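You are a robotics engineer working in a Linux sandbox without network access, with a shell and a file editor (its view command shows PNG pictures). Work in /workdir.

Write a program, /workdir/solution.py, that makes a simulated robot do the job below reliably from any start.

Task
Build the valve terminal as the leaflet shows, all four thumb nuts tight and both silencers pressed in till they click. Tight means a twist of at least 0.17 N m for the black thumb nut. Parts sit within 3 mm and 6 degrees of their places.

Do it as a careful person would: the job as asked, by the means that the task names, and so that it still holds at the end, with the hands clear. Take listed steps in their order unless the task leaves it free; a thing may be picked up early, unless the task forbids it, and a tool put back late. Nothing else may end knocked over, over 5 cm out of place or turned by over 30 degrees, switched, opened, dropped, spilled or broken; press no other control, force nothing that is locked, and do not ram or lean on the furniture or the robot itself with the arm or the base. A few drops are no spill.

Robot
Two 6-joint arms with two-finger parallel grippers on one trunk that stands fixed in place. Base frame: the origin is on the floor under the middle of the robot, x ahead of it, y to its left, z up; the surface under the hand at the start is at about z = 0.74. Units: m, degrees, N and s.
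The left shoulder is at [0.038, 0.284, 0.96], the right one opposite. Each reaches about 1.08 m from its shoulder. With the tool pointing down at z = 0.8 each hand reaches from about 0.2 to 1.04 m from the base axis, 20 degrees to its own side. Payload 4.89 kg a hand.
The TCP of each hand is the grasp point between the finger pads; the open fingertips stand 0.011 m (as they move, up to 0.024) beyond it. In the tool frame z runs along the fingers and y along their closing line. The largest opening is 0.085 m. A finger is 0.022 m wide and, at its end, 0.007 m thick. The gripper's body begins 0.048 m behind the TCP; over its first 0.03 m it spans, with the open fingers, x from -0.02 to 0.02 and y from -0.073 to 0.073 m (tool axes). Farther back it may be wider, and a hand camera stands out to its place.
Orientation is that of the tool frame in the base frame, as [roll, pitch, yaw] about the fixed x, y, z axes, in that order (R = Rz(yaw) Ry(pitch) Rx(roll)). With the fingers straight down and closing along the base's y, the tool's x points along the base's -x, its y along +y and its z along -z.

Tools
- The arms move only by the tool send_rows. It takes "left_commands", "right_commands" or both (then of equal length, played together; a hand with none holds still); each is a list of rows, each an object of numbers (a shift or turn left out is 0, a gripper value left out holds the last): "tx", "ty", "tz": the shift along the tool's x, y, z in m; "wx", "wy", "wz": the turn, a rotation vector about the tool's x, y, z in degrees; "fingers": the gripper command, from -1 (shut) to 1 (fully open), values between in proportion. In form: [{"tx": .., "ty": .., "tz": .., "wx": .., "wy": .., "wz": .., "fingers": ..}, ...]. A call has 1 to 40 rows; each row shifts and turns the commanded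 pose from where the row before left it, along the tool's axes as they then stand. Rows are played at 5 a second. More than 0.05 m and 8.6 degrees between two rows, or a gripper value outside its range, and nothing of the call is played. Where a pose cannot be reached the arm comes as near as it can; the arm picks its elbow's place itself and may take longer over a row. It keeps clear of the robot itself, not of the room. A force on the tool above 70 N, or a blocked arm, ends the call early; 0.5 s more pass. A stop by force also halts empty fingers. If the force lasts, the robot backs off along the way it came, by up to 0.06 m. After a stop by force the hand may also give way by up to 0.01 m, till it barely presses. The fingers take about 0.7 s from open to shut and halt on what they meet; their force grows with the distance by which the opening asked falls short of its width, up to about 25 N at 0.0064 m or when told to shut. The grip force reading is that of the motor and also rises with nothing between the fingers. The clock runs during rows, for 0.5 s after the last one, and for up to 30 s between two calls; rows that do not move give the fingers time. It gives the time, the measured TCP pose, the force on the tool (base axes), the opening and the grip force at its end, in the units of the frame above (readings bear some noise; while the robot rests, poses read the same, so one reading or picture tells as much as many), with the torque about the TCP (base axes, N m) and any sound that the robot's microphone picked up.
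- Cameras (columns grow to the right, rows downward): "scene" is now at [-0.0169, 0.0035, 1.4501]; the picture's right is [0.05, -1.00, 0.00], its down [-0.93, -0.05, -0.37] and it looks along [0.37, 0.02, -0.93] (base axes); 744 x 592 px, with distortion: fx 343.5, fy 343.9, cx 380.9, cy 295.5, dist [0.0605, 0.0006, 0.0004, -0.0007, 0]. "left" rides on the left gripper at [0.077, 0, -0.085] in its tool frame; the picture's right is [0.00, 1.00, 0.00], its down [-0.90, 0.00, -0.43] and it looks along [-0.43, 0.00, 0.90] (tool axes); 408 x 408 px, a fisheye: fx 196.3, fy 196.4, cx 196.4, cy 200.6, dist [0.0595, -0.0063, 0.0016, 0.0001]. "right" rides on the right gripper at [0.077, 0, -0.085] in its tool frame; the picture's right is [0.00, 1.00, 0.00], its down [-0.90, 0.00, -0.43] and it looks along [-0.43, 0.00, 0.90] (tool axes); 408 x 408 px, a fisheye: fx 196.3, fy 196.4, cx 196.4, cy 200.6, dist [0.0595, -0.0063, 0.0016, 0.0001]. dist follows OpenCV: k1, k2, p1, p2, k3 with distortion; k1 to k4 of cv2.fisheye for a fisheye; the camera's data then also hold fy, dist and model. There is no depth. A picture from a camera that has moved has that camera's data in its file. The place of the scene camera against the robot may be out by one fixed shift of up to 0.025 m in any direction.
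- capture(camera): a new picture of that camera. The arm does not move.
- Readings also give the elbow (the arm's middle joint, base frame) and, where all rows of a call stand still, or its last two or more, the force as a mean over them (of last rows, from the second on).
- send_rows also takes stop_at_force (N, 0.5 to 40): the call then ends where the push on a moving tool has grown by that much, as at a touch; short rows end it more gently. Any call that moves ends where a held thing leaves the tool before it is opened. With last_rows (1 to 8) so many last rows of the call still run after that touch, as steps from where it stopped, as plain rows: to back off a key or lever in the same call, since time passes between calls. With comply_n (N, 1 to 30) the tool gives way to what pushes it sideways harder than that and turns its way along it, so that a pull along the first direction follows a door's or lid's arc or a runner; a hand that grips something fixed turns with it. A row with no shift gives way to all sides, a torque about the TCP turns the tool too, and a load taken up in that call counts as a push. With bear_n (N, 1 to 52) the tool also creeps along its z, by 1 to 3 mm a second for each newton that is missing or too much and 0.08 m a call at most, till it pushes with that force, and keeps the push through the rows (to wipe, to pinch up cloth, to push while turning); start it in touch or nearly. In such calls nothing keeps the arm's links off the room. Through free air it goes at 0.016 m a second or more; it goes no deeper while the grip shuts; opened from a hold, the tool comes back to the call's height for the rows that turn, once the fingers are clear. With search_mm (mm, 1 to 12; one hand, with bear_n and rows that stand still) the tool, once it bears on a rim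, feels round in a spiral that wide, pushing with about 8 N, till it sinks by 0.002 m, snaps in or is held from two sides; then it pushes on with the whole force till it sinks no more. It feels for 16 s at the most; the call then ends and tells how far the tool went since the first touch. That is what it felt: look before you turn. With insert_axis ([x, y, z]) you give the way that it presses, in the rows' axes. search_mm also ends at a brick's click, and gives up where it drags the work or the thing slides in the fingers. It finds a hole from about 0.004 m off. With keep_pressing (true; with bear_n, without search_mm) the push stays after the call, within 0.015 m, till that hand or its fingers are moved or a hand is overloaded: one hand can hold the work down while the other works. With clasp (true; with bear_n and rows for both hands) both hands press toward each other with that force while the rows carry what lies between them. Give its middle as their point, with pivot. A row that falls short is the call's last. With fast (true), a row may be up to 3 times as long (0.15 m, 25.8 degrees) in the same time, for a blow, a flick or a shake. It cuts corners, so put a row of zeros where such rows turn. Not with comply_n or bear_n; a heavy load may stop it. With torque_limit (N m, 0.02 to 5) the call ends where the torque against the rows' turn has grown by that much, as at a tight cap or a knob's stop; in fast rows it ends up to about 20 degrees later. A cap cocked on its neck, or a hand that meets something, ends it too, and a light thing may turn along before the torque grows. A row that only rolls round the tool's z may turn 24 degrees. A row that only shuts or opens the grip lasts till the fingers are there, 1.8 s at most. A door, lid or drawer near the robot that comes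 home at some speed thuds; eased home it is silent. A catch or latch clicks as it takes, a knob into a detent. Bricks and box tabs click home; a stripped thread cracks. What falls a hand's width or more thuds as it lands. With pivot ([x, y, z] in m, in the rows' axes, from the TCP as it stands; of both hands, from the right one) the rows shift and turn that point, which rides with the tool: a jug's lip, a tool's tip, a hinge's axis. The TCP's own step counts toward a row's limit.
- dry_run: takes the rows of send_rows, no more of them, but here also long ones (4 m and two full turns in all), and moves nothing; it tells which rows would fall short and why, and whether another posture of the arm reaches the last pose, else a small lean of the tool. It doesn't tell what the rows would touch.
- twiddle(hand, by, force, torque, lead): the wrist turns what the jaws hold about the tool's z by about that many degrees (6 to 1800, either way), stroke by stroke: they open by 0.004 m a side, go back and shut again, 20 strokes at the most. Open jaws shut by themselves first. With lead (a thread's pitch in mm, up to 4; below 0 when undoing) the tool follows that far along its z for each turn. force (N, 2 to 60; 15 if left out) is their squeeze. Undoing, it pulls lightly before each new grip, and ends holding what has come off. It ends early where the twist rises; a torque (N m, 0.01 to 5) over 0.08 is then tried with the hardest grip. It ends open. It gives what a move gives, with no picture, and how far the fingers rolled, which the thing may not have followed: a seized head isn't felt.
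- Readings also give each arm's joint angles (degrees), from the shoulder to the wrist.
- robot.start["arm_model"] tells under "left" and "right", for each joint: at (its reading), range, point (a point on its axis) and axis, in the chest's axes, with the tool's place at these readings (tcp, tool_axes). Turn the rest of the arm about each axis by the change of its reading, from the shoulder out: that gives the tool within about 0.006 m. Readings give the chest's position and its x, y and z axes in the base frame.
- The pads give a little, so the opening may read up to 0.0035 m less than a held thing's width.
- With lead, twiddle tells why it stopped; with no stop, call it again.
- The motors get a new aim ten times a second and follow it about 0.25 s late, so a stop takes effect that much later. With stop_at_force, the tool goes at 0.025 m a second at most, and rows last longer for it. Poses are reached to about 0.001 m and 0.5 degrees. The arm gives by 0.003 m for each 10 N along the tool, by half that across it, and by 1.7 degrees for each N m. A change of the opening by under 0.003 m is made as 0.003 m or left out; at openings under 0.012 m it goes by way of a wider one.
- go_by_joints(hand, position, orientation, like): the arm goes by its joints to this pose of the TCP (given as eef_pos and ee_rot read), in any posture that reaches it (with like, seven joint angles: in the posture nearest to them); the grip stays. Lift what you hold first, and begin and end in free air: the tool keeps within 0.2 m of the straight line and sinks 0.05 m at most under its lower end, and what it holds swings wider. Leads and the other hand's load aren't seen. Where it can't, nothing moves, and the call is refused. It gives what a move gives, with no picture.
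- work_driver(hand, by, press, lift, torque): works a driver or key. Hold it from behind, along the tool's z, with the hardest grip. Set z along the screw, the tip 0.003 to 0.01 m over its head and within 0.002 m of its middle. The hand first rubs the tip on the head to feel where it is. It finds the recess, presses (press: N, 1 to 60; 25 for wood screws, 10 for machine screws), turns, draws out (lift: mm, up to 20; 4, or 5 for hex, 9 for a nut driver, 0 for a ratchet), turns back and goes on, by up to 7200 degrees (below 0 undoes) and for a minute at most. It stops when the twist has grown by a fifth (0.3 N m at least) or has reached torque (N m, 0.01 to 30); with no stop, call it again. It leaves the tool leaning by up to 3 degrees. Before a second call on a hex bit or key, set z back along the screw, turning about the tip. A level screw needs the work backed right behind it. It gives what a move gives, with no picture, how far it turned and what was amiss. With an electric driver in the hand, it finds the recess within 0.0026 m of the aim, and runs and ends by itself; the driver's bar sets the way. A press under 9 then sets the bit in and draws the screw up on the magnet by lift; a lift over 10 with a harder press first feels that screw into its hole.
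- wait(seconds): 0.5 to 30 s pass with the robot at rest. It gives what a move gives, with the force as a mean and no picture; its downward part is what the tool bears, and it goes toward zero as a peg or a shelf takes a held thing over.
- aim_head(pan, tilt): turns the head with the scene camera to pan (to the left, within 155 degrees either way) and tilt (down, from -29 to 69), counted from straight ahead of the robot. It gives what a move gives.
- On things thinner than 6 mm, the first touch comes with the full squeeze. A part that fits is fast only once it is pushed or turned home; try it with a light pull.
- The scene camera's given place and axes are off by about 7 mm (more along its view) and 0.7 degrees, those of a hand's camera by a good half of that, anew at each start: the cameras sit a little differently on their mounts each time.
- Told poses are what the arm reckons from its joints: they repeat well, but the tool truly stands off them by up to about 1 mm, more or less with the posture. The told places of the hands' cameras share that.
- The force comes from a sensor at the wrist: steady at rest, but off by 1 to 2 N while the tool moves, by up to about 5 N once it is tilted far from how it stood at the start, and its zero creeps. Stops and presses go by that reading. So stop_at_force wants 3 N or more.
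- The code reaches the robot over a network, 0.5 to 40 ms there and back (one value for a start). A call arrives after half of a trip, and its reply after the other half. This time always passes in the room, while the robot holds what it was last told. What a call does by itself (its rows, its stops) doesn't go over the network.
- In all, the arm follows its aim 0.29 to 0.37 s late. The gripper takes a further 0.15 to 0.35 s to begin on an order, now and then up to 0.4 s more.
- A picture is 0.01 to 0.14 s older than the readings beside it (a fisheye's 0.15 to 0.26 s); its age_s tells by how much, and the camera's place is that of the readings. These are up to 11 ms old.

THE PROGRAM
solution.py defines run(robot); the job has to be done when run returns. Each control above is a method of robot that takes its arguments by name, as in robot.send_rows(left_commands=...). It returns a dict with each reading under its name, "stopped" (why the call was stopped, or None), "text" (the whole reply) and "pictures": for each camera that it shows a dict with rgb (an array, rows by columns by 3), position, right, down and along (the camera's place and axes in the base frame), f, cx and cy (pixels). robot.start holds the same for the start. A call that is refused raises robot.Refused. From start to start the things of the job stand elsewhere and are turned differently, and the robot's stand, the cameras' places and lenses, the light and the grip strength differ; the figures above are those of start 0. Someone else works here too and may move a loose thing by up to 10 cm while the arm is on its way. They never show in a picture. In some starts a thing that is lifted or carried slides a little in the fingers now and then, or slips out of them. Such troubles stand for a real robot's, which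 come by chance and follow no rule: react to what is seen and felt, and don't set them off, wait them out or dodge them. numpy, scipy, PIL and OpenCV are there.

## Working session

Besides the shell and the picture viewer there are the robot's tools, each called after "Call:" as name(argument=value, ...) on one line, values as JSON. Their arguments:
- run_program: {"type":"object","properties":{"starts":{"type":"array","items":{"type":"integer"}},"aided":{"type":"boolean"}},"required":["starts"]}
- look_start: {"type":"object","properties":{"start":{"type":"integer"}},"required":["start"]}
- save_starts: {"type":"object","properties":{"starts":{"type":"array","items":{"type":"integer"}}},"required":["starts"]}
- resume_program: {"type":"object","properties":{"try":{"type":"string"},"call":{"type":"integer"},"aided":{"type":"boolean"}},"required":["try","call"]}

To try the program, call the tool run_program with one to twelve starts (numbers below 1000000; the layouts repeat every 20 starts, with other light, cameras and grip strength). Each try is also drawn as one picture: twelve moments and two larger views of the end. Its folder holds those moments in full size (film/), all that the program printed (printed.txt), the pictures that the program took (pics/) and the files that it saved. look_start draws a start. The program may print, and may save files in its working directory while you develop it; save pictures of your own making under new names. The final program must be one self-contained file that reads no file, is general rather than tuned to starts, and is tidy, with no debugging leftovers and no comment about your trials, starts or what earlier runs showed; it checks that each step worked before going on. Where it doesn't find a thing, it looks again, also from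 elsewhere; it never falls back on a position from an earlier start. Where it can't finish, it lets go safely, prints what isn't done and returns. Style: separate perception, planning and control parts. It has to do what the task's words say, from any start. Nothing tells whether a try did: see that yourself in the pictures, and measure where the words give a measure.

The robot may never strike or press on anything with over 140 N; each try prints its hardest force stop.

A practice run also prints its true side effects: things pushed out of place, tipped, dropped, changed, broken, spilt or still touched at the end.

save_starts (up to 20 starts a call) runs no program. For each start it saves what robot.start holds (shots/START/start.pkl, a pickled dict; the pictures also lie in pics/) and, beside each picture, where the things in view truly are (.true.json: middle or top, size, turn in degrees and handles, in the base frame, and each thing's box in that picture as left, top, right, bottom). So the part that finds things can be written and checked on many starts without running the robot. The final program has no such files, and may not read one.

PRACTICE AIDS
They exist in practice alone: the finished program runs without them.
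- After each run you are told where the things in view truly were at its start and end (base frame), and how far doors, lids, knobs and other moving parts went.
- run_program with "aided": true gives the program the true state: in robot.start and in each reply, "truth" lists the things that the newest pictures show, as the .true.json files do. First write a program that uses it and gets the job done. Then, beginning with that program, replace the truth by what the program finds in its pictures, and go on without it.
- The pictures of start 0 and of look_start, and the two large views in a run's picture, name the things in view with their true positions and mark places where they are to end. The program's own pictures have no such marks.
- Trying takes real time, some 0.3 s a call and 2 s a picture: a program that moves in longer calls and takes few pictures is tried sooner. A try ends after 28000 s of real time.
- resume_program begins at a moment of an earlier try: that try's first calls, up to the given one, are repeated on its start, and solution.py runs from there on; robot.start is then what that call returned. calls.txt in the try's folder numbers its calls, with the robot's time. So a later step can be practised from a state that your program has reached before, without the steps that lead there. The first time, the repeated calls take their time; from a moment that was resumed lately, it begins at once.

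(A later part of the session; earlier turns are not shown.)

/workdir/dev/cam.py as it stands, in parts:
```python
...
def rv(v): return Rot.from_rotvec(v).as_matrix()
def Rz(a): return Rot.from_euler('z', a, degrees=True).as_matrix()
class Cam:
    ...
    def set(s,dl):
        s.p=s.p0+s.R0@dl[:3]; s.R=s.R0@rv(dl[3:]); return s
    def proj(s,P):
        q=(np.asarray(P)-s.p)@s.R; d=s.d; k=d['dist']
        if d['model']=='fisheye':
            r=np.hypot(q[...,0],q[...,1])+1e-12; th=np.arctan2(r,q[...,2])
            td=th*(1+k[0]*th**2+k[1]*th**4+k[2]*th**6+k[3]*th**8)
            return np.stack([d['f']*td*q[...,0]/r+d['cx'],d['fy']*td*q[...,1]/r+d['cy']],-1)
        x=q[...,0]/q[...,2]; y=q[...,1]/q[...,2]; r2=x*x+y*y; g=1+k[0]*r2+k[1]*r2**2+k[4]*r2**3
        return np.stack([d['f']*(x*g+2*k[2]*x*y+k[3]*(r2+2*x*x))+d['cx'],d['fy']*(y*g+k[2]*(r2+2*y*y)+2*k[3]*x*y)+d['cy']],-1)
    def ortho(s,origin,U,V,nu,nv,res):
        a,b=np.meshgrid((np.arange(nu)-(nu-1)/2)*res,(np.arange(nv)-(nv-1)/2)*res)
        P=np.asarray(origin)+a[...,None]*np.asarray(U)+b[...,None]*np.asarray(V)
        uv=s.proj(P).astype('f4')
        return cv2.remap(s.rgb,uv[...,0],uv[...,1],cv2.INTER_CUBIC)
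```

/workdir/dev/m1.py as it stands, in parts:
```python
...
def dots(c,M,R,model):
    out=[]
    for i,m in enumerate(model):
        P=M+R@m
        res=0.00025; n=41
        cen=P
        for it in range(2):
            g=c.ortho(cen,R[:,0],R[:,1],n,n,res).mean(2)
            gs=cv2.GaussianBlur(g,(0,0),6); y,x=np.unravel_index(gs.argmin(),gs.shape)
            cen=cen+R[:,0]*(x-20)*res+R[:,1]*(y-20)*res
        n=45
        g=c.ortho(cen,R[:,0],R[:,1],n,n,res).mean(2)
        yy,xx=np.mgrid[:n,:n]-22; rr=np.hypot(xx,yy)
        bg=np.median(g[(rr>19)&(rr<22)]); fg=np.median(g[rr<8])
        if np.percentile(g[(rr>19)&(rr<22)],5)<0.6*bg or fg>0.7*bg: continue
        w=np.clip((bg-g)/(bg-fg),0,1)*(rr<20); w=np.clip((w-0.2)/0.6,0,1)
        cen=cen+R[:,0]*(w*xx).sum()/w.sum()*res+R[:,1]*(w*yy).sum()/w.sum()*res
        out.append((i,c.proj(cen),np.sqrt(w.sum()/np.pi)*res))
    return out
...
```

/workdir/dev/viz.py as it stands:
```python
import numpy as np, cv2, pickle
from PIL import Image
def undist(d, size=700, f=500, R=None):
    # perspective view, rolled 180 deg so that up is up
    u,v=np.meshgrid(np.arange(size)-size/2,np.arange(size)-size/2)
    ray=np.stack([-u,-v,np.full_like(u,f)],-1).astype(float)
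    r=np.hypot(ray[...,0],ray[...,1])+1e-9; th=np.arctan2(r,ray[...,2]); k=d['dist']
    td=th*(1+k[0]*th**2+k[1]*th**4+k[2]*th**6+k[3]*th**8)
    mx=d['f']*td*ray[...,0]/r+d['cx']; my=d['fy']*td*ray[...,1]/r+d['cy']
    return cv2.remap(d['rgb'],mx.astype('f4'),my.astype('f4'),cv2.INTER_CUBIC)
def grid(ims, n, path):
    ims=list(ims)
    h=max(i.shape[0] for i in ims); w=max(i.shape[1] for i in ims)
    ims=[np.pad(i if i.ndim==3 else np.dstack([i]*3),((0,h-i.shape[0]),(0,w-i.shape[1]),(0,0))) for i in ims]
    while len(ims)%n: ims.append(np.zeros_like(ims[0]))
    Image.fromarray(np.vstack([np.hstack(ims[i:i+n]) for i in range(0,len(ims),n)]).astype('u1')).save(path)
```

View /workdir/tmp/o004.png

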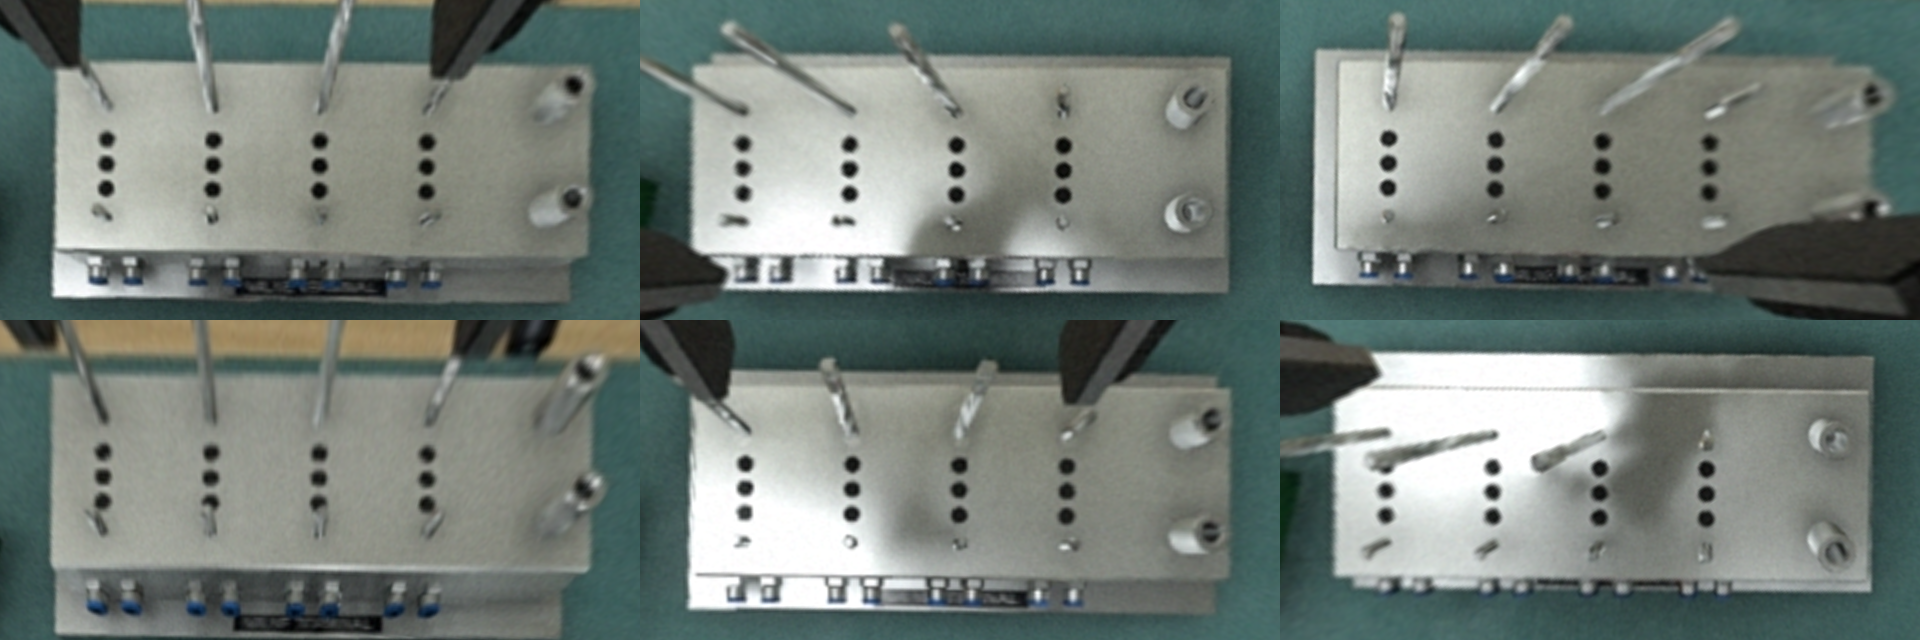

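```bash
cd /workdir/dev; cat > m2.py <<'EOF'
from m1 import *
def model(px,py): return np.array([[-0.104+px*i,py*j,0] for i in range(4) for j in (-1,0,1)])
def calib(C,M,yaw,free=True):
    x=np.r_[np.zeros(6),M,yaw,0.052,0.012,0,0]
    for it in range(3):
        R=Rz(x[9]); obs=[]
        for c in C:
            c.set(x[:6]); obs.append(dots(c,x[6:9],R,model(x[10],x[11])))
        def res(x):
            R=rv([x[12],x[13],0])@Rz(x[9]); m=model(x[10],x[11]) if free else model(0.052,0.012); r=[]
            for c,o in zip(C,obs):
                c.set(x[:6]); 
                if o: r.append((c.proj(x[6:9]+m[[i for i,_,_ in o]]@R.T)-np.array([u for _,u,_ in o])).ravel())
            return np.r_[np.concatenate(r),x[:3]*0.2/0.004,x[3:6]*0.2/0.007,x[12:14]*0.2/0.002]
        s=least_squares(res,x,loss='soft_l1',f_scale=0.3,x_scale='jac'); x=s.x
    r=res(x)
    print('delta mm',x[:3]*1e3,'deg',np.degrees(x[3:6]),'M',x[6:10],'pitch',x[10:12],'tilt',np.degrees(x[12:]),'rms',np.sqrt(np.mean(r**2)),np.median(abs(r)),'rad',np.median([q for o in obs for _,_,q in o]))
    k=0
    for c,o in zip(C,obs):
        e=r[k:k+2*len(o)].reshape(-1,2); k+=2*len(o); print('  ',len(o),np.round(np.median(e,0),2),np.round(e.std(0),2))
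    return x
if __name__=='__main__':
  np.set_printoptions(precision=4,suppress=True)
  out={}
  for run,M,yaw in (('003_start5',[0.433,-0.02,0.786],-90),('004_start6',[0.482,0.031,0.786],-89)):
    S=[s for s in pickle.load(open(f'../runs/{run}/shots.pkl','rb')) if s['tag']=='man']
    C=[Cam(s) for s in S]
    calib(C,np.array(M),yaw)
    out[run]=calib(C,np.array(M),yaw,False)
  pickle.dump(out,open('cal.pkl','wb'))
EOF
python3 m2.py
```

```text
delta mm [-64.2747   7.1524  -0.1396] deg [-0.0191  0.031  -0.1142] M [  0.4348  -0.0838   0.7912 -89.7506] pitch [0.0523 0.0121] tilt [ 0.1902 -0.0165] rms 0.4467086152588418 0.2355840417090036 rad 0.003918887214527794
   12 [0.97 0.11] [0.05 0.06]
   12 [ 0.14 -0.11] [0.14 0.07]
   12 [-0.58 -0.02] [0.15 0.05]
   12 [0.13 0.36] [0.13 0.08]
   12 [-0.39 -0.28] [0.36 0.08]
   12 [ 0.2  -0.27] [0.27 0.13]
   12 [0.06 0.27] [0.36 0.11]
   12 [-0.32  0.03] [0.06 0.11]/workdir/dev/m1.py:18: RuntimeWarning: invalid value encountered in divide
  w=np.clip((bg-g)/(bg-fg),0,1)*(rr<20); w=np.clip((w-0.2)/0.6,0,1)
Traceback (most recent call last):
  File "/workdir/dev/m2.py", line 29, in <module>
    out[run]=calib(C,np.array(M),yaw,False)
             ~~~~~^^^^^^^^^^^^^^^^^^^^^^^^^
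  File "/workdir/dev/m2.py", line 15, in calib
    s=least_squares(res,x,loss='soft_l1',f_scale=0.3,x_scale='jac'); x=s.x
ValueError: Residuals are not finite in the initial point.
```

```bash
cd /workdir/dev; python3 - <<'EOF'
import re
s=open('m2.py').read()
s=s.replace("return np.r_[np.concatenate(r),x[:3]*0.2/0.004,x[3:6]*0.2/0.007,x[12:14]*0.2/0.002]","r=np.concatenate(r); r=r/(1+(r/0.5)**2)**0.25\n            return np.r_[r,x[:3]*1/0.004,x[3:6]*1/0.007,x[12:14]*1/0.002]")
s=s.replace("loss='soft_l1',f_scale=0.3,","")
s=s.replace("0.786","0.790")
open('m2.py','w').write(s)
EOF
python3 m2.py
```

```text
delta mm [-0.5211  5.3205  0.0541] deg [ 0.1162  0.0218 -0.0582] M [  0.4326  -0.02     0.7905 -89.833 ] pitch [0.0523 0.0121] tilt [0.0165 0.    ] rms 0.3460456461724745 0.26780788756030305 rad 0.003914811317263161
   12 [ 0.67 -0.03] [0.02 0.05]
   12 [ 0.15 -0.18] [0.1  0.05]
   12 [-0.49  0.08] [0.03 0.03]
   12 [0.19 0.45] [0.12 0.03]
   12 [-0.27 -0.38] [0.17 0.02]
   12 [ 0.09 -0.43] [0.13 0.06]
   12 [0.23 0.32] [0.27 0.05]
   12 [-0.36  0.13] [0.08 0.08]/workdir/dev/m1.py:18: RuntimeWarning: invalid value encountered in divide
  w=np.clip((bg-g)/(bg-fg),0,1)*(rr<20); w=np.clip((w-0.2)/0.6,0,1)
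Traceback (most recent call last):
  File "/workdir/dev/m2.py", line 30, in <module>
    out[run]=calib(C,np.array(M),yaw,False)
             ~~~~~^^^^^^^^^^^^^^^^^^^^^^^^^
  File "/workdir/dev/m2.py", line 16, in calib
    s=least_squares(res,x,x_scale='jac'); x=s.x
ValueError: Residuals are not finite in the initial point.
```

```bash
cd /workdir/dev; sed -i 's/or fg>0.7\*bg: continue/or fg>=0.7*bg: continue/' m1.py; python3 m2.py
```

```text
delta mm [-0.5211  5.3205  0.0541] deg [ 0.1162  0.0218 -0.0582] M [  0.4326  -0.02     0.7905 -89.833 ] pitch [0.0523 0.0121] tilt [0.0165 0.    ] rms 0.3460456461724745 0.26780788756030305 rad 0.003914811317263161
   12 [ 0.67 -0.03] [0.02 0.05]
   12 [ 0.15 -0.18] [0.1  0.05]
   12 [-0.49  0.08] [0.03 0.03]
   12 [0.19 0.45] [0.12 0.03]
   12 [-0.27 -0.38] [0.17 0.02]
   12 [ 0.09 -0.43] [0.13 0.06]
   12 [0.23 0.32] [0.27 0.05]
   12 [-0.36  0.13] [0.08 0.08]
delta mm [-0.0433  1.0382  0.1712] deg [-0.0022  0.0365 -0.0114] M [  0.4518  -0.0167   0.7897 -77.0972] pitch [395546.5172  70964.5384] tilt [-0. -0.] rms 0.3049604105552745 0.1461405123037822 rad 0.003817170586066584
   1 [ 0.77 -0.12] [0. 0.]
   1 [ 0.07 -0.17] [0. 0.]
   1 [-0.39  0.17] [0. 0.]
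   1 [0.26 0.53] [0. 0.]
   1 [-0.11 -0.32] [0. 0.]
   1 [-0.1  -0.39] [0. 0.]
   1 [0.41 0.36] [0. 0.]
   1 [-0.63  0.12] [0. 0.]
delta mm [-1.1444  1.4748 -0.0872] deg [-0.0544  0.0094  0.0076] M [  0.4831   0.0309   0.7896 -89.5538] pitch [0.0518 0.006 ] tilt [-0.0038 -0.0006] rms 0.7037883167614605 0.23881552904054748 rad 0.0036929824559388926
   12 [ 0.38 -0.09] [0.2  0.78]
   12 [-0.09 -0.1 ] [0.82 0.65]
   12 [-0.17  0.25] [0.87 0.61]
   12 [-0.27 -0.1 ] [0.34 0.77]
   12 [ 0.14 -0.13] [0.13 0.84]
   11 [0.04 0.09] [0.8  0.61]
delta mm [-1.0629  1.3543 -0.0003] deg [-0.053  -0.0338 -0.0083] M [  0.4944   0.0324   0.789  -80.1314] pitch [-2.2411e+08  4.0063e+08] tilt [-0. -0.] rms 0.20172104783178457 0.11048411091271759 rad 0.0036800304611507204
   1 [ 0.53 -0.03] [0. 0.]
   1 [-0.29 -0.02] [0. 0.]
   1 [-0.21  0.16] [0. 0.]
   1 [-0.34 -0.14] [0. 0.]
   1 [0.14 0.09] [0. 0.]
   1 [0.03 0.05] [0. 0.]
```

```bash
cd /workdir/dev; python3 - <<'EOF'
s=open('m2.py').read()
s=s.replace("x[12:14]*1/0.002]","x[12:14]*1/0.002,(x[10:12]-[0.052,0.012])*(100 if free else 1e6)]")
s=s.replace("np.array([[-0.104+px*i,py*j,0]","np.array([[-0.104+px*i,py*j-0.003,0]")
open('m2.py','w').write(s)
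EOF
python3 m2.py
```

```text
delta mm [-0.5211  5.3205  0.0542] deg [ 0.1162  0.0218 -0.0582] M [  0.4356  -0.02     0.7905 -89.833 ] pitch [0.0523 0.0121] tilt [0.0165 0.    ] rms 0.3443272955613161 0.2658713206533879 rad 0.003914617001034149
   12 [ 0.67 -0.03] [0.02 0.05]
   12 [ 0.15 -0.18] [0.1  0.05]
   12 [-0.49  0.08] [0.03 0.03]
   12 [0.19 0.45] [0.12 0.03]
   12 [-0.27 -0.38] [0.17 0.02]
   12 [ 0.09 -0.43] [0.13 0.06]
   12 [0.23 0.32] [0.27 0.05]
   12 [-0.36  0.13] [0.08 0.08]
delta mm [-0.539   5.4235  0.6543] deg [ 0.1122  0.0089 -0.0601] M [  0.4357  -0.0206   0.7905 -89.8314] pitch [0.052 0.012] tilt [ 0.0234 -0.0008] rms 0.35987223878618635 0.20447147765755935 rad 0.0039008516923521403
   12 [ 0.65 -0.05] [0.07 0.06]
   12 [ 0.12 -0.17] [0.08 0.04]
   12 [-0.61  0.06] [0.1  0.07]
   12 [-0.04  0.45] [0.1  0.05]
   12 [-0.29 -0.37] [0.28 0.06]
   12 [ 0.07 -0.45] [0.07 0.08]
   12 [0.37 0.33] [0.33 0.09]
   12 [-0.15  0.12] [0.21 0.11]
delta mm [-1.2365  1.2869 -0.0403] deg [-0.1362  0.0334  0.0274] M [  0.4803   0.0308   0.7897 -89.5964] pitch [0.0517 0.0119] tilt [-0.0079 -0.0009] rms 0.2106651341771338 0.13135638109857126 rad 0.003694306593599543
   12 [ 0.37 -0.02] [0.13 0.04]
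   12 [-0.19 -0.06] [0.07 0.18]
   12 [0.03 0.21] [0.2  0.08]
   12 [-0.27 -0.07] [0.15 0.12]
   12 [ 0.15 -0.08] [0.08 0.07]
   11 [-0.07  0.12] [0.11 0.07]
delta mm [-1.2331  1.2537 -1.1901] deg [-0.1427  0.0315  0.0262] M [  0.4803   0.0312   0.7897 -89.5996] pitch [0.052 0.012] tilt [-0.009 -0.001] rms 0.21102952047924015 0.1376136870539204 rad 0.0037117900571659855
   12 [ 0.37 -0.02] [0.14 0.03]
   12 [-0.2  -0.06] [0.07 0.18]
   12 [0.03 0.21] [0.19 0.08]
   12 [-0.27 -0.09] [0.15 0.12]
   12 [ 0.15 -0.07] [0.07 0.07]
   12 [-0.05  0.12] [0.12 0.07]
```

```bash
cd /workdir/dev; cat > m3.py <<'EOF'
from m2 import *
cal=pickle.load(open('cal.pkl','rb'))
def views(run):
    x=cal[run]; S=[s for s in pickle.load(open(f'../runs/{run}/shots.pkl','rb')) if s['tag']=='man']
    R=Rz(x[9]); M=x[6:9]+R@[0,-0.003,0]; M[2]=0.790
    m=model(0.052,0.012)+[0,0.003,0]; C=[]
    for s in S:
        c=Cam(s,x[:6]); o=dots(c,M,R,m)
        def res(d):
            c.set(x[:6]+d); r=(c.proj(M+m[[i for i,_,_ in o]]@R.T)-np.array([u for _,u,_ in o])).ravel()
            return np.r_[r/0.07,d[:3]/0.001,d[3:]/0.002]
        q=least_squares(res,np.zeros(6),loss='soft_l1',x_scale='jac'); res(q.x); C.append(c)
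    return C,M,R
def ruled(im,res,step=0.01,org=None):
    im=im.copy(); h,w=im.shape[:2]
    org=org or (0,0)
    for k in range(-20,21):
        u=int(round((w-1)/2+(k*step-org[0])/res)); v=int(round((h-1)/2-(k*step-org[1])/res))
        for t in range(0,max(h,w),6):
            if 0<=u<w and t<h: im[t,u]=(255,255,0)
            if 0<=v<h and t<w: im[v,t]=(255,255,0)
        cv2.putText(im,str(int(round(k*step*1000))),(u+2,12),0,0.4,(255,0,0)); cv2.putText(im,str(int(round(k*step*1000))),(2,v-2),0,0.4,(255,0,0))
    return im
if __name__=='__main__':
    C,M,R=views('003_start5')
    res=0.0002
    a=ruled(C[3].ortho(M+R@[-0.07,0,0],R[:,0],-R[:,1],800,700,res),res,org=(-0.07,0))
    b=ruled(C[7].ortho(M+R@[0.08,0,0],R[:,0],-R[:,1],800,700,res),res,org=(0.08,0))
    grid([a,b],2,'../tmp/a.png')
EOF
python3 m3.py
```

```text
(no output)
```

View /workdir/tmp/a.png

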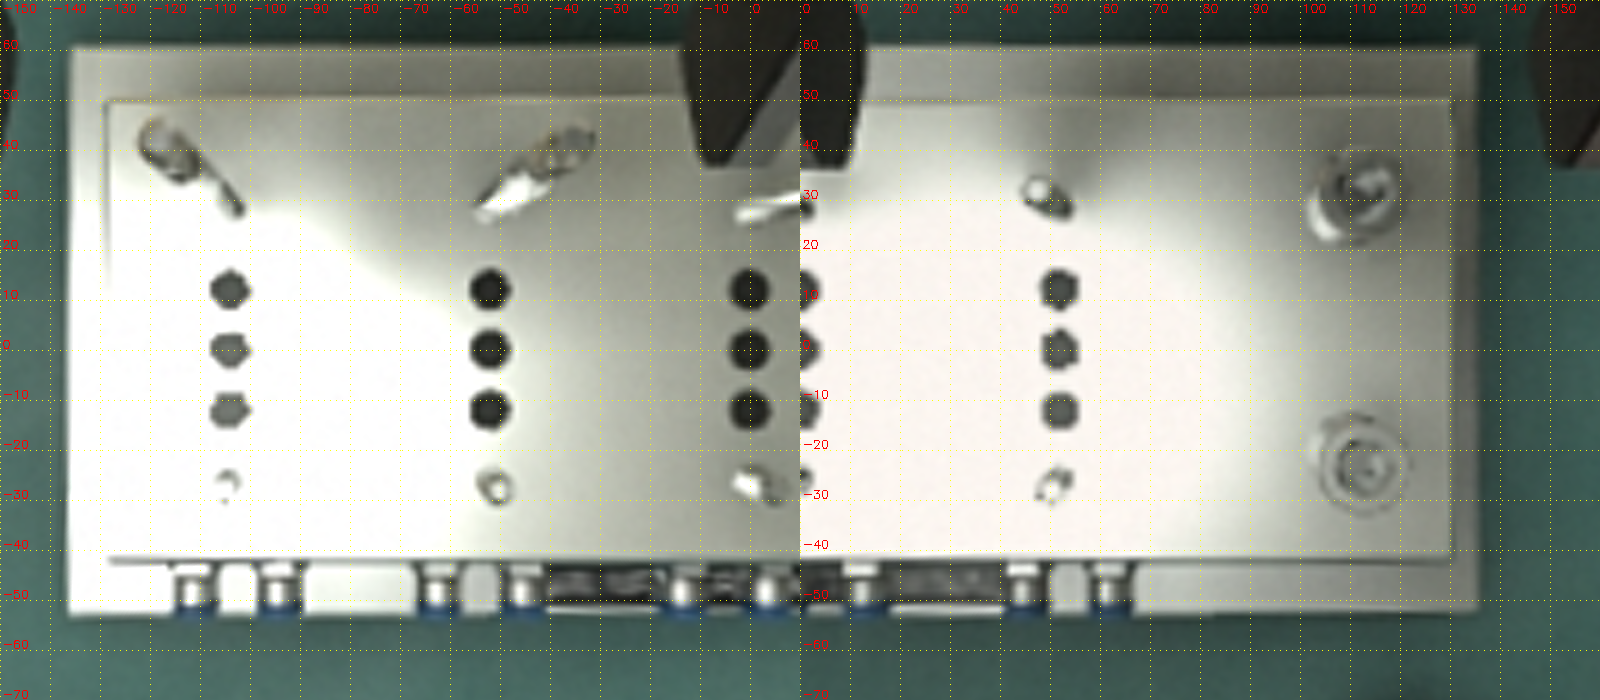

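```bash
cd /workdir/dev; cat > eng0.py <<'EOF'
from cam import *
from scipy.spatial import ConvexHull
class Solid:
    def __init__(s, lo, hi, paint, smooth=False, flat=False):
        # prism between two polygons (counter-clockwise seen from hi)
        lo,hi=np.array(lo,float),np.array(hi,float); n=len(lo)
        s.V=np.vstack([lo,hi]); s.paint=paint; c=s.V.mean(0)
        def nrm(a,b,d):
            v=np.cross(b-a,d-a); v/=np.linalg.norm(v); return v if v@(a-c)>0 else -v
        N=[nrm(lo[i],lo[(i+1)%n],hi[i]) for i in range(n)]+[nrm(*lo[:3]),nrm(*hi[:3])]
        s.N=np.array(N); s.d=(s.V@s.N.T).max(0)
        s.E=[(hi[i],hi[(i+1)%n],N[i],N[n+1],False) for i in range(n)]
        if flat: s.E=[(a,b,nb,nb,False) for a,b,na,nb,_ in s.E]
        else:
            s.E+=[(lo[i],lo[(i+1)%n],N[i],N[n],False) for i in range(n)]+[(lo[i],hi[i],N[i-1],N[i],smooth) for i in range(n)]
    def hit(s,o,D):
        den=D@s.N.T; num=s.d-o@s.N.T
        t=num/np.where(abs(den)<1e-12,1e-12,den)
        t0=np.where(den<0,t,-np.inf).max(-1); t1=np.where(den>=0,t,np.inf).min(-1)
        return np.where((t0<t1)&(t0>0),t0,np.inf)
def box(x0,x1,y0,y1,z0,z1,paint,**k):
    q=[(x0,y0),(x1,y0),(x1,y1),(x0,y1)]
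    return Solid([(*p,z0) for p in q],[(*p,z1) for p in q],paint,**k)
def cyl(x,y,r,z0,z1,paint,r1=None,n=32,**k):
    a=np.arange(n)*2*np.pi/n; u=np.c_[np.cos(a),np.sin(a)]; r1=r1 or r
    return Solid(np.c_[u*r+[x,y],np.full(n,z0)],np.c_[u*r1+[x,y],np.full(n,z1)],paint,smooth=True,**k)
def samples(solids,counts=None):
    P,T,A,B,S,I,cn=[],[],[],[],[],[],[]; k=0
    for i,s in enumerate(solids):
        for a,b,na,nb,sm in s.E:
            L=np.linalg.norm(b-a); n=counts[k] if counts else max(1,int(L/1.0)); cn.append(n); k+=1
            f=(np.arange(n)+.5)/n
            P.append(a+f[:,None]*(b-a)); T+=[(b-a)/L]*n; A+=[na]*n; B+=[nb]*n; S+=[sm]*n; I+=[i]*n
    return np.vstack(P),np.array(T),np.array(A),np.array(B),np.array(S),np.array(I),cn
def visible(solids,sm,o):
    P,T,A,B,S,I,_=sm; D=P-o; fa=(A*D).sum(1)<0; fb=(B*D).sum(1)<0
    v=np.where(S,fa^fb,fa|fb)
    for i,s in enumerate(solids):
        v&=(I==i)|(s.hit(o,D)>0.997)
    return v
def edges(c,uv,nr,w):
    t=np.arange(-w-1,w+1.01,0.25); q=(uv[:,None]+t[None,:,None]*nr[:,None]).astype('f4')
    tg=np.c_[-nr[:,1],nr[:,0]].astype('f4')
    pr=sum(cv2.remap(c.rgb.astype('f4'),q[...,0]+k*tg[:,:1],q[...,1]+k*tg[:,1:],cv2.INTER_CUBIC) for k in (-1,0,1))/3
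    g=np.linalg.norm(pr[:,8:]-pr[:,:-8],axis=2); t=t[4:-4]
    k=(g*np.exp(-0.5*(t/(w))**2))[:,1:-1].argmax(1)+1; i=np.arange(len(k))
    a,b,d=g[i,k-1],g[i,k],g[i,k+1]; den=a-2*b+d
    off=np.clip(np.where(den<-1e-6,0.5*(a-d)/np.minimum(den,-1e-6),0),-2,2)
    return t[k]+0.25*off, b*(den<0)*(abs(off)<1.5)
def fit(C,build,dims,free,p,R,sig=(1,1,1,1,1,1),ws=(3,3,2,2,1.5,1.5,1.2),pv=0.3):
    dims=dict(dims); cn=None; V=np.zeros((len(C),2))
    for w in ws:
        sol=build(**dims); sm=samples(sol); cn=sm[6]
        dP=[]
        for f in free:
            d2=dict(dims); d2[f]+=0.01; dP.append((samples(build(**d2),cn)[0]-sm[0])/0.01)
        J=[];r=[];W=[]
        for ci,c in enumerate(C):
            v=visible(sol,sm,R.T@(c.p-p)*1000); X=sm[0][v]@R.T/1000
            uv=c.proj(p+X); tg=c.proj(p+X+sm[1][v]@R.T*1e-4)-uv; tg/=np.linalg.norm(tg,axis=1)[:,None]; nr=np.c_[-tg[:,1],tg[:,0]]
            G=np.stack([((c.proj(p+X+e*1e-5)-uv)*nr).sum(1)/1e-2 for e in np.eye(3)],1)  # px per mm
            e,g=edges(c,uv+V[ci],nr,w)
            jv=np.zeros((len(e),2*len(C))); jv[:,2*ci:2*ci+2]=nr
            J.append(np.c_[G,np.cross(X*1000,G)*np.pi/180,np.array([((d[v]@R.T)*G).sum(1) for d in dP]).T.reshape(len(e),-1),jv]); r.append(e); W.append(np.clip((g-8)/25,0,1))
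        J=np.vstack(J); r=np.concatenate(r); W0=np.concatenate(W); x=np.zeros(J.shape[1])
        L=np.r_[1/np.array(sig)**2,np.full(len(free),0.3),np.full(2*len(C),1/pv**2)]
        for it in range(5):
            W=W0/(1+((r-J@x)/(0.25*w))**2)
            x=np.linalg.solve(J.T@(J*W[:,None])+np.diag(L),J.T@(W*r)-L*np.r_[np.zeros(6+len(free)),V.ravel()])
        p=p+x[:3]/1000; R=rv(np.radians(x[3:6]))@R
        for f,d in zip(free,x[6:]): dims[f]+=d
        V+=x[6+len(free):].reshape(-1,2)
    print('p',np.round(p,4),'rpy',np.round(Rot.from_matrix(R).as_euler('xyz',degrees=True),1),{k:round(float(v),2) for k,v in dims.items()},'mad',round(np.median(abs(r[W0>.5])),2),np.round(V.ravel(),1))
    return dims,p,R,V
def overlay(c,sol,p,R,V=(0,0),k=5,half=55,cen=None):
    sm=samples(sol); v=visible(sol,sm,R.T@(c.p-p)*1000); uv=c.proj(p+sm[0][v]@R.T/1000)+V
    u0=np.round(c.proj(p if cen is None else cen)).astype(int)-half
    im=cv2.warpAffine(c.rgb,np.array([[k,0,-u0[0]*k],[0,k,-u0[1]*k]],float),(2*half*k,2*half*k),flags=cv2.INTER_CUBIC)
    im=(255*(im/255)**0.7).astype('u1')
    for q in np.round((uv-u0)*k).astype(int): cv2.circle(im,tuple(map(int,q)),0,(255,255,0),-1)
    return im[::-1,::-1]
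EOF
cat > m4.py <<'EOF'
from eng0 import *
from viz import grid
cal=pickle.load(open('cal.pkl','rb'))['004_start6']
S=pickle.load(open('../runs/004_start6/shots.pkl','rb'))
def V(tag): return [Cam(s,cal[:6]) for s in S if s['tag']==tag]
ims=[]
def valve(w,l,h,H,cw,c0,c1,hy,hr,l0,l1,lw,by,br,dy):
    return [box(-w/2,w/2,-l/2,l/2,0,h,1),box(-cw/2,cw/2,c0,c1,h,H,1),cyl(0,hy,hr,h,h+.01,2,flat=True),box(-lw/2,lw/2,l0,l1,H,H+.01,3,flat=True),cyl(0,by,br,H,H+.3,2,flat=True),cyl(0,hy,hr,0,-.01,2,flat=True),cyl(0,dy,hr,0,-.01,2,flat=True)]
d=dict(w=26,l=90,h=34,H=44,cw=26,c0=-45,c1=6,hy=24,hr=3.3,l0=-19,l1=-4,lw=22,by=-35,br=3,dy=-30)
C=V('green valve'); d,p,R,v=fit(C,valve,d,[k for k in d if k not in('l','dy')],np.array([0.435,0.237,0.752]),Rz(77),ws=(4,4,3,3,2,2,1.5,1.5,1.2))
ims+=[overlay(c,valve(**d),p,R,q,cen=p+[0,0,0.02],k=4,half=70) for c,q in zip(C,v)]
def plate(w,l,h,hy,hr,dy,dr): return [box(-w/2,w/2,-l/2,l/2,0,h,1),cyl(0,hy,hr,h,h+.01,2,flat=True),cyl(0,dy,dr,h,h+.01,2,flat=True)]
d=dict(w=26,l=90,h=16,hy=24,hr=3.3,dy=-30,dr=3.3)
C=V('red blanking plate'); d,p,R,v=fit(C,plate,d,[k for k in d if k!='l'],np.array([0.335,0.027,0.752]),Rz(18))
ims+=[overlay(c,plate(**d),p,R,q,k=4,half=70) for c,q in zip(C,v)]
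def coil(w,y0,y1,h,hr,pw,p1,z0,z1): return [box(-w/2,w/2,y0,y1,0,h,1),box(-pw/2,pw/2,y1,p1,z0,z1,1),cyl(0,0,hr,h,h+.01,2,flat=True)]
d=dict(w=28,y0=-15,y1=15,h=30,hr=3.3,pw=22,p1=31,z0=4,z1=26)
C=V('solenoid coil'); d,p,R,v=fit(C,coil,d,[k for k in d],np.array([0.287,0.301,0.752])+Rz(23)@[0,-0.008,0],Rz(23))
ims+=[overlay(c,coil(**d),p,R,q,cen=p+[0,0,0.02],k=7,half=40) for c,q in zip(C,v)]
grid(ims,3,'../tmp/a.png')
EOF
python3 m4.py
```

```text
p [0.4346 0.2372 0.752 ] rpy [-0.3 -0.3 77. ] {'w': 26.02, 'l': 90.0, 'h': 29.73, 'H': 44.13, 'cw': 22.79, 'c0': -42.7, 'c1': 8.15, 'hy': 24.09, 'hr': 3.17, 'l0': -21.58, 'l1': -5.39, 'lw': 22.47, 'by': -34.36, 'br': 3.51, 'dy': -30.0} mad 0.18 [ 0.2 -0.   0.3  0.5  0.4 -0.3]
p [0.3344 0.0271 0.752 ] rpy [ 0.1 -1.1 17.5] {'w': 26.03, 'l': 90.0, 'h': 15.81, 'hy': 23.95, 'hr': 3.11, 'dy': -29.95, 'dr': 3.17} mad 0.12 [ 0.2 -0.2  0.4  0.5  0.4 -0.3]
p [0.2887 0.2948 0.7502] rpy [-1.  -1.7 22.3] {'w': 26.69, 'y0': -15.43, 'y1': 16.59, 'h': 33.55, 'hr': 3.18, 'pw': 21.09, 'p1': 29.53, 'z0': 5.62, 'z1': 27.37} mad 0.15 [-0.   0.3 -0.  -0.2 -0.  -0.1]
```

View /workdir/tmp/a.png

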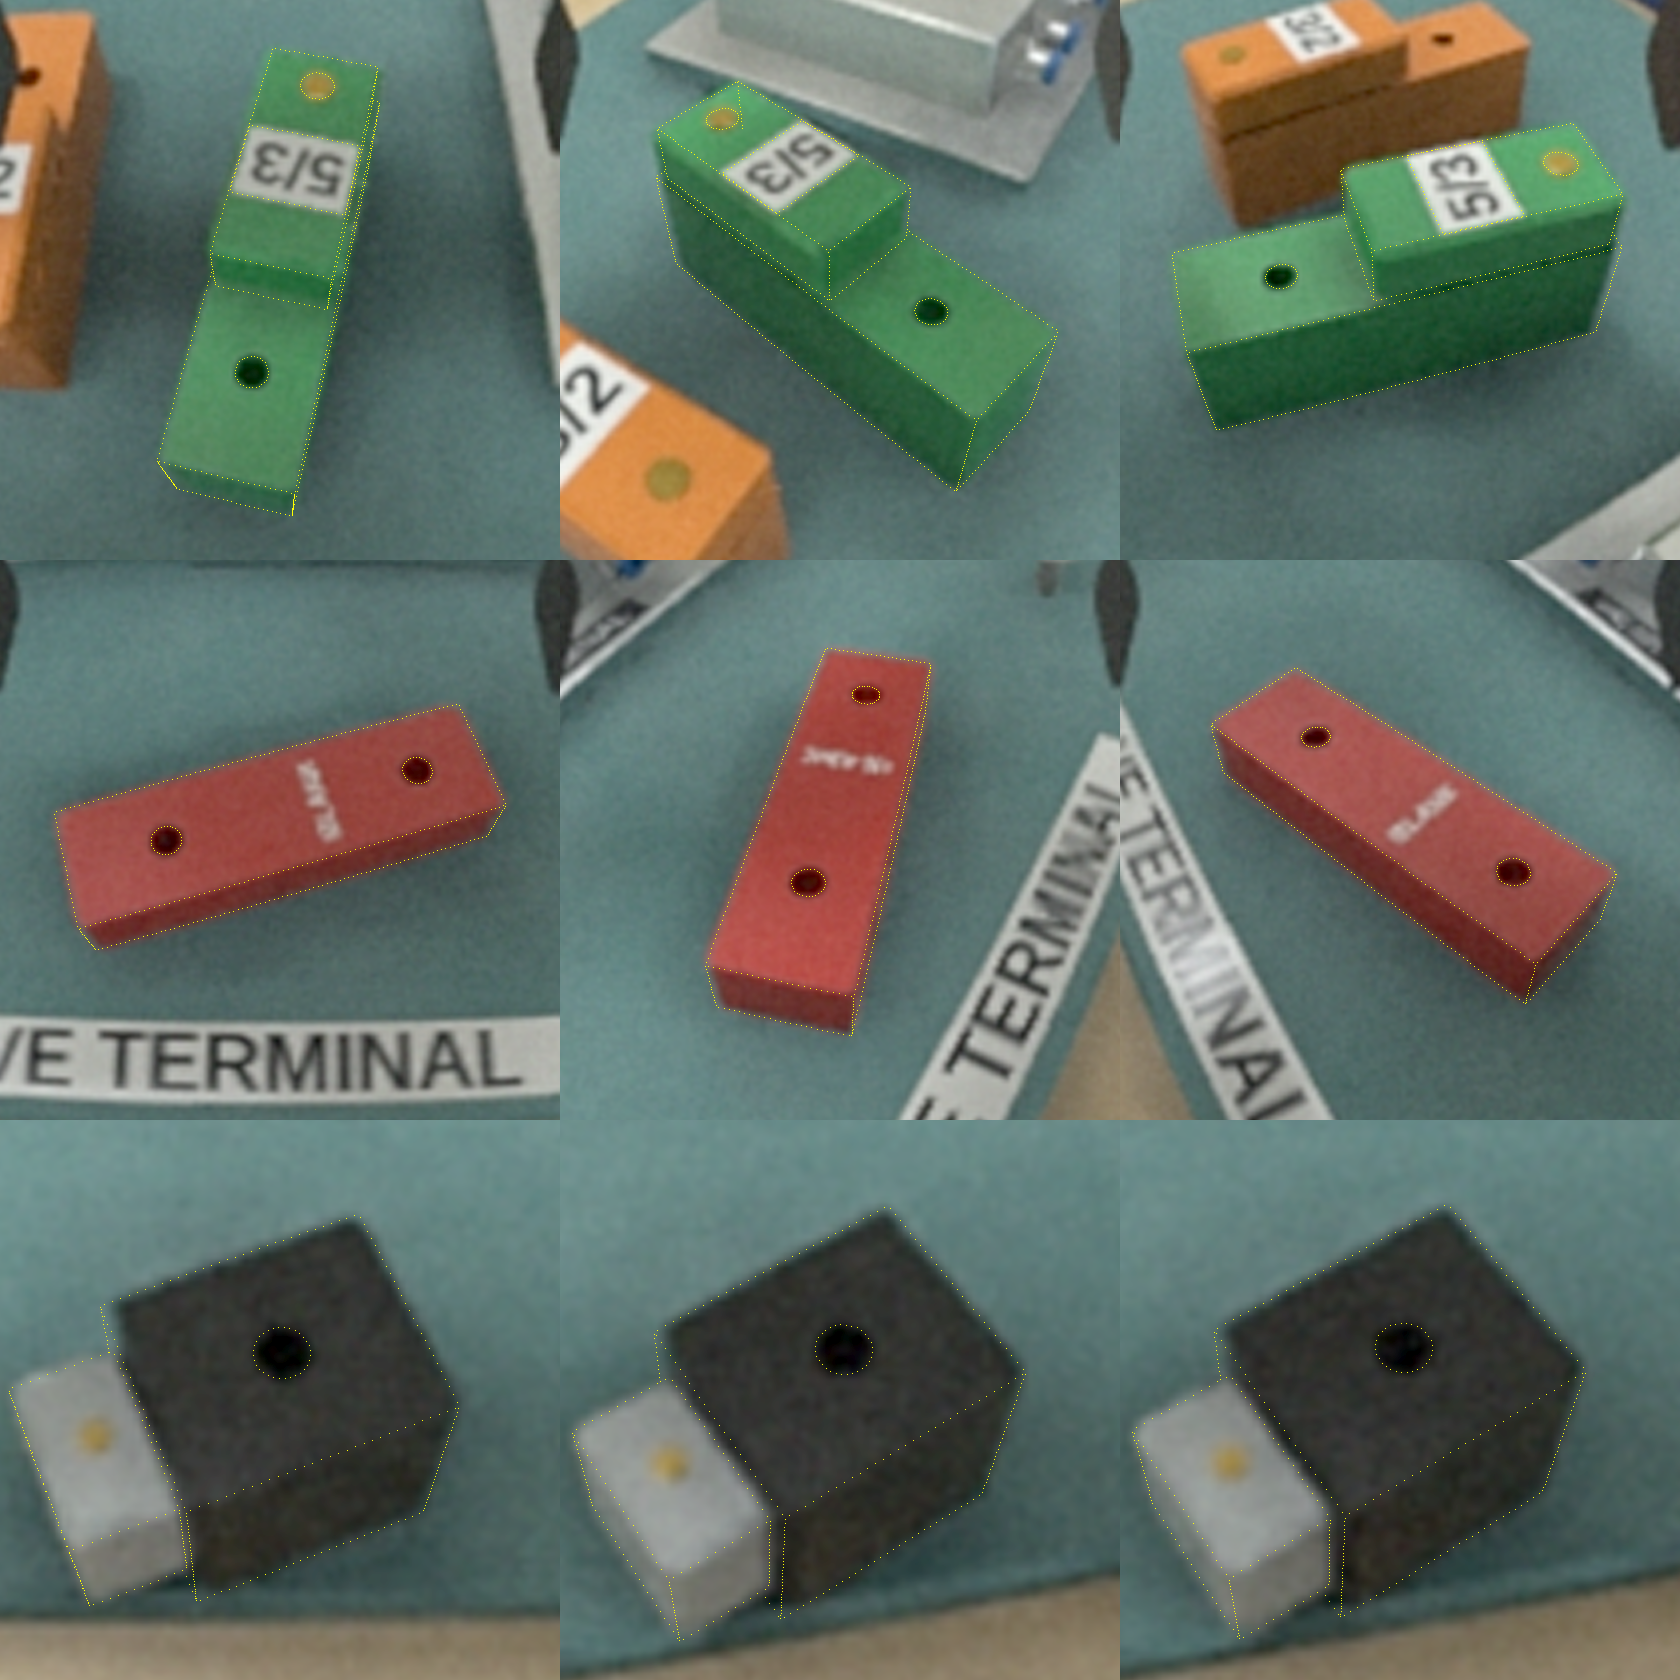

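```bash
cd /workdir/dev; cat > m5.py <<'EOF'
from eng0 import *
from viz import grid
from m3 import views
ims=[]
def man(sy,sr,sh,s4,dy,dr,dh,px,py0,py1,pr,ph,ir):
    o=[box(-130,130,-46,46,-30,0,1)]
    for i in range(4):
        x=-104+52*i
        o+=[cyl(x,sy,sr,0,sh if i<3 else s4,2,n=16),cyl(x,dy,dr,0,dh,2,n=16)]
    for y in (py0,py1): o+=[cyl(px,y,pr,0,ph,2),cyl(px,y,ir,ph,ph+.01,2,flat=True)]
    return o
for run in ('003_start5','004_start6'):
    C,M,R=views(run); M=M+R@[0,0.004,0]
    d=dict(sy=24,sr=2.7,sh=71,s4=27,dy=-30,dr=2.7,dh=9,px=108,py0=-26,py1=26,pr=9,ph=16,ir=4.5)
    d,p,R,v=fit(C,man,d,list(d),M,R,sig=[1e-3]*6,pv=0.01,ws=(3,3,2,2,2,1.5,1.5,1.5))
    if run=='003_start5':
        ims+=[overlay(C[6],man(**d),p,R,cen=p+R@[0.08,0,0.01],k=5,half=65),overlay(C[4],man(**d),p,R,cen=p+R@[-0.02,0.01,0.03],k=4,half=81)]
    else: ims+=[overlay(C[3],man(**d),p,R,cen=p+R@[0.07,0.0,0.01],k=5,half=65)]
S=pickle.load(open('../runs/004_start6/shots.pkl','rb'))
def sil(r,sr,z0,z1,cr,z2,r2): return [cyl(0,0,sr,0,z0,1),cyl(0,0,cr,z0,z1,1),cyl(0,0,r,z1,z2,1),cyl(0,0,r,z2,55,1,r1=r2)]
C=[Cam(s) for s in S[22:24]]
d=dict(r=9,sr=4,z0=15,z1=21,cr=8,z2=52,r2=7)
R=Rot.from_euler('x',90,degrees=True).as_matrix()
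d,p,R,v=fit(C,sil,d,[k for k in d if k!='r'],np.array([0.413,-0.407+0.0275,0.749]),R,pv=2,ws=(6,6,4,4,3,3,2,2,1.5,1.5))
ims+=[overlay(c,sil(**d),p,R,q,cen=p+R@[0,0,0.027],k=7,half=46) for c,q in zip(C,v)]
def nut(r,h,hr): return [cyl(0,0,r,0,h,1),cyl(0,0,hr,h,h+.01,2,flat=True)]
C=[Cam(s) for s in S[18:20]]
d,p,R,v=fit(C,nut,dict(r=12.5,h=15,hr=3),['r','h','hr'],np.array([0.324,-0.346,0.752]),np.eye(3),pv=2,sig=(1,1,.01,.01,.01,.01),ws=(6,6,4,4,3,3,2,2,1.5,1.5))
ims+=[overlay(C[1],nut(**d),p,R,v[1],cen=p+R@[0,0,0.007],k=14,half=23)]
grid(ims,3,'../tmp/a.png')
EOF
python3 m5.py
```

```text
p [ 0.4367 -0.0206  0.79  ] rpy [ -0.   -0.  -89.8] {'sy': 24.18, 'sr': 2.8, 'sh': 69.52, 's4': 28.76, 'dy': -30.04, 'dr': 2.89, 'dh': 10.66, 'px': 108.64, 'py0': -25.13, 'py1': 24.74, 'pr': 7.17, 'ph': 17.53, 'ir': 4.27} mad 0.4 [-0.  0. -0.  0. -0.  0. -0.  0. -0. -0. -0.  0. -0.  0. -0.  0.]
p [0.4813 0.0312 0.79  ] rpy [  0.   -0.  -89.6] {'sy': 23.9, 'sr': 2.82, 'sh': 70.05, 's4': 26.08, 'dy': -30.17, 'dr': 2.97, 'dh': 10.07, 'px': 108.97, 'py0': -25.77, 'py1': 24.73, 'pr': 7.43, 'ph': 17.6, 'ir': 3.99} mad 0.42 [-0.  0. -0. -0. -0. -0. -0.  0.  0.  0.  0. -0.]
p [ 0.4208 -0.3784  0.7395] rpy [93.4 -5.9 -2.3] {'r': 9.0, 'sr': 3.81, 'z0': 16.4, 'z1': 16.31, 'cr': 5.65, 'z2': 54.78, 'r2': 7.92} mad 0.21 [-4.7 -1.4  0.6  3.9]
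p [ 0.3279 -0.3491  0.752 ] rpy [-0. -0.  0.] {'r': 12.82, 'h': 9.21, 'hr': 3.17} mad 0.19 [-0.8 -1.2  0.1  0.9]
```

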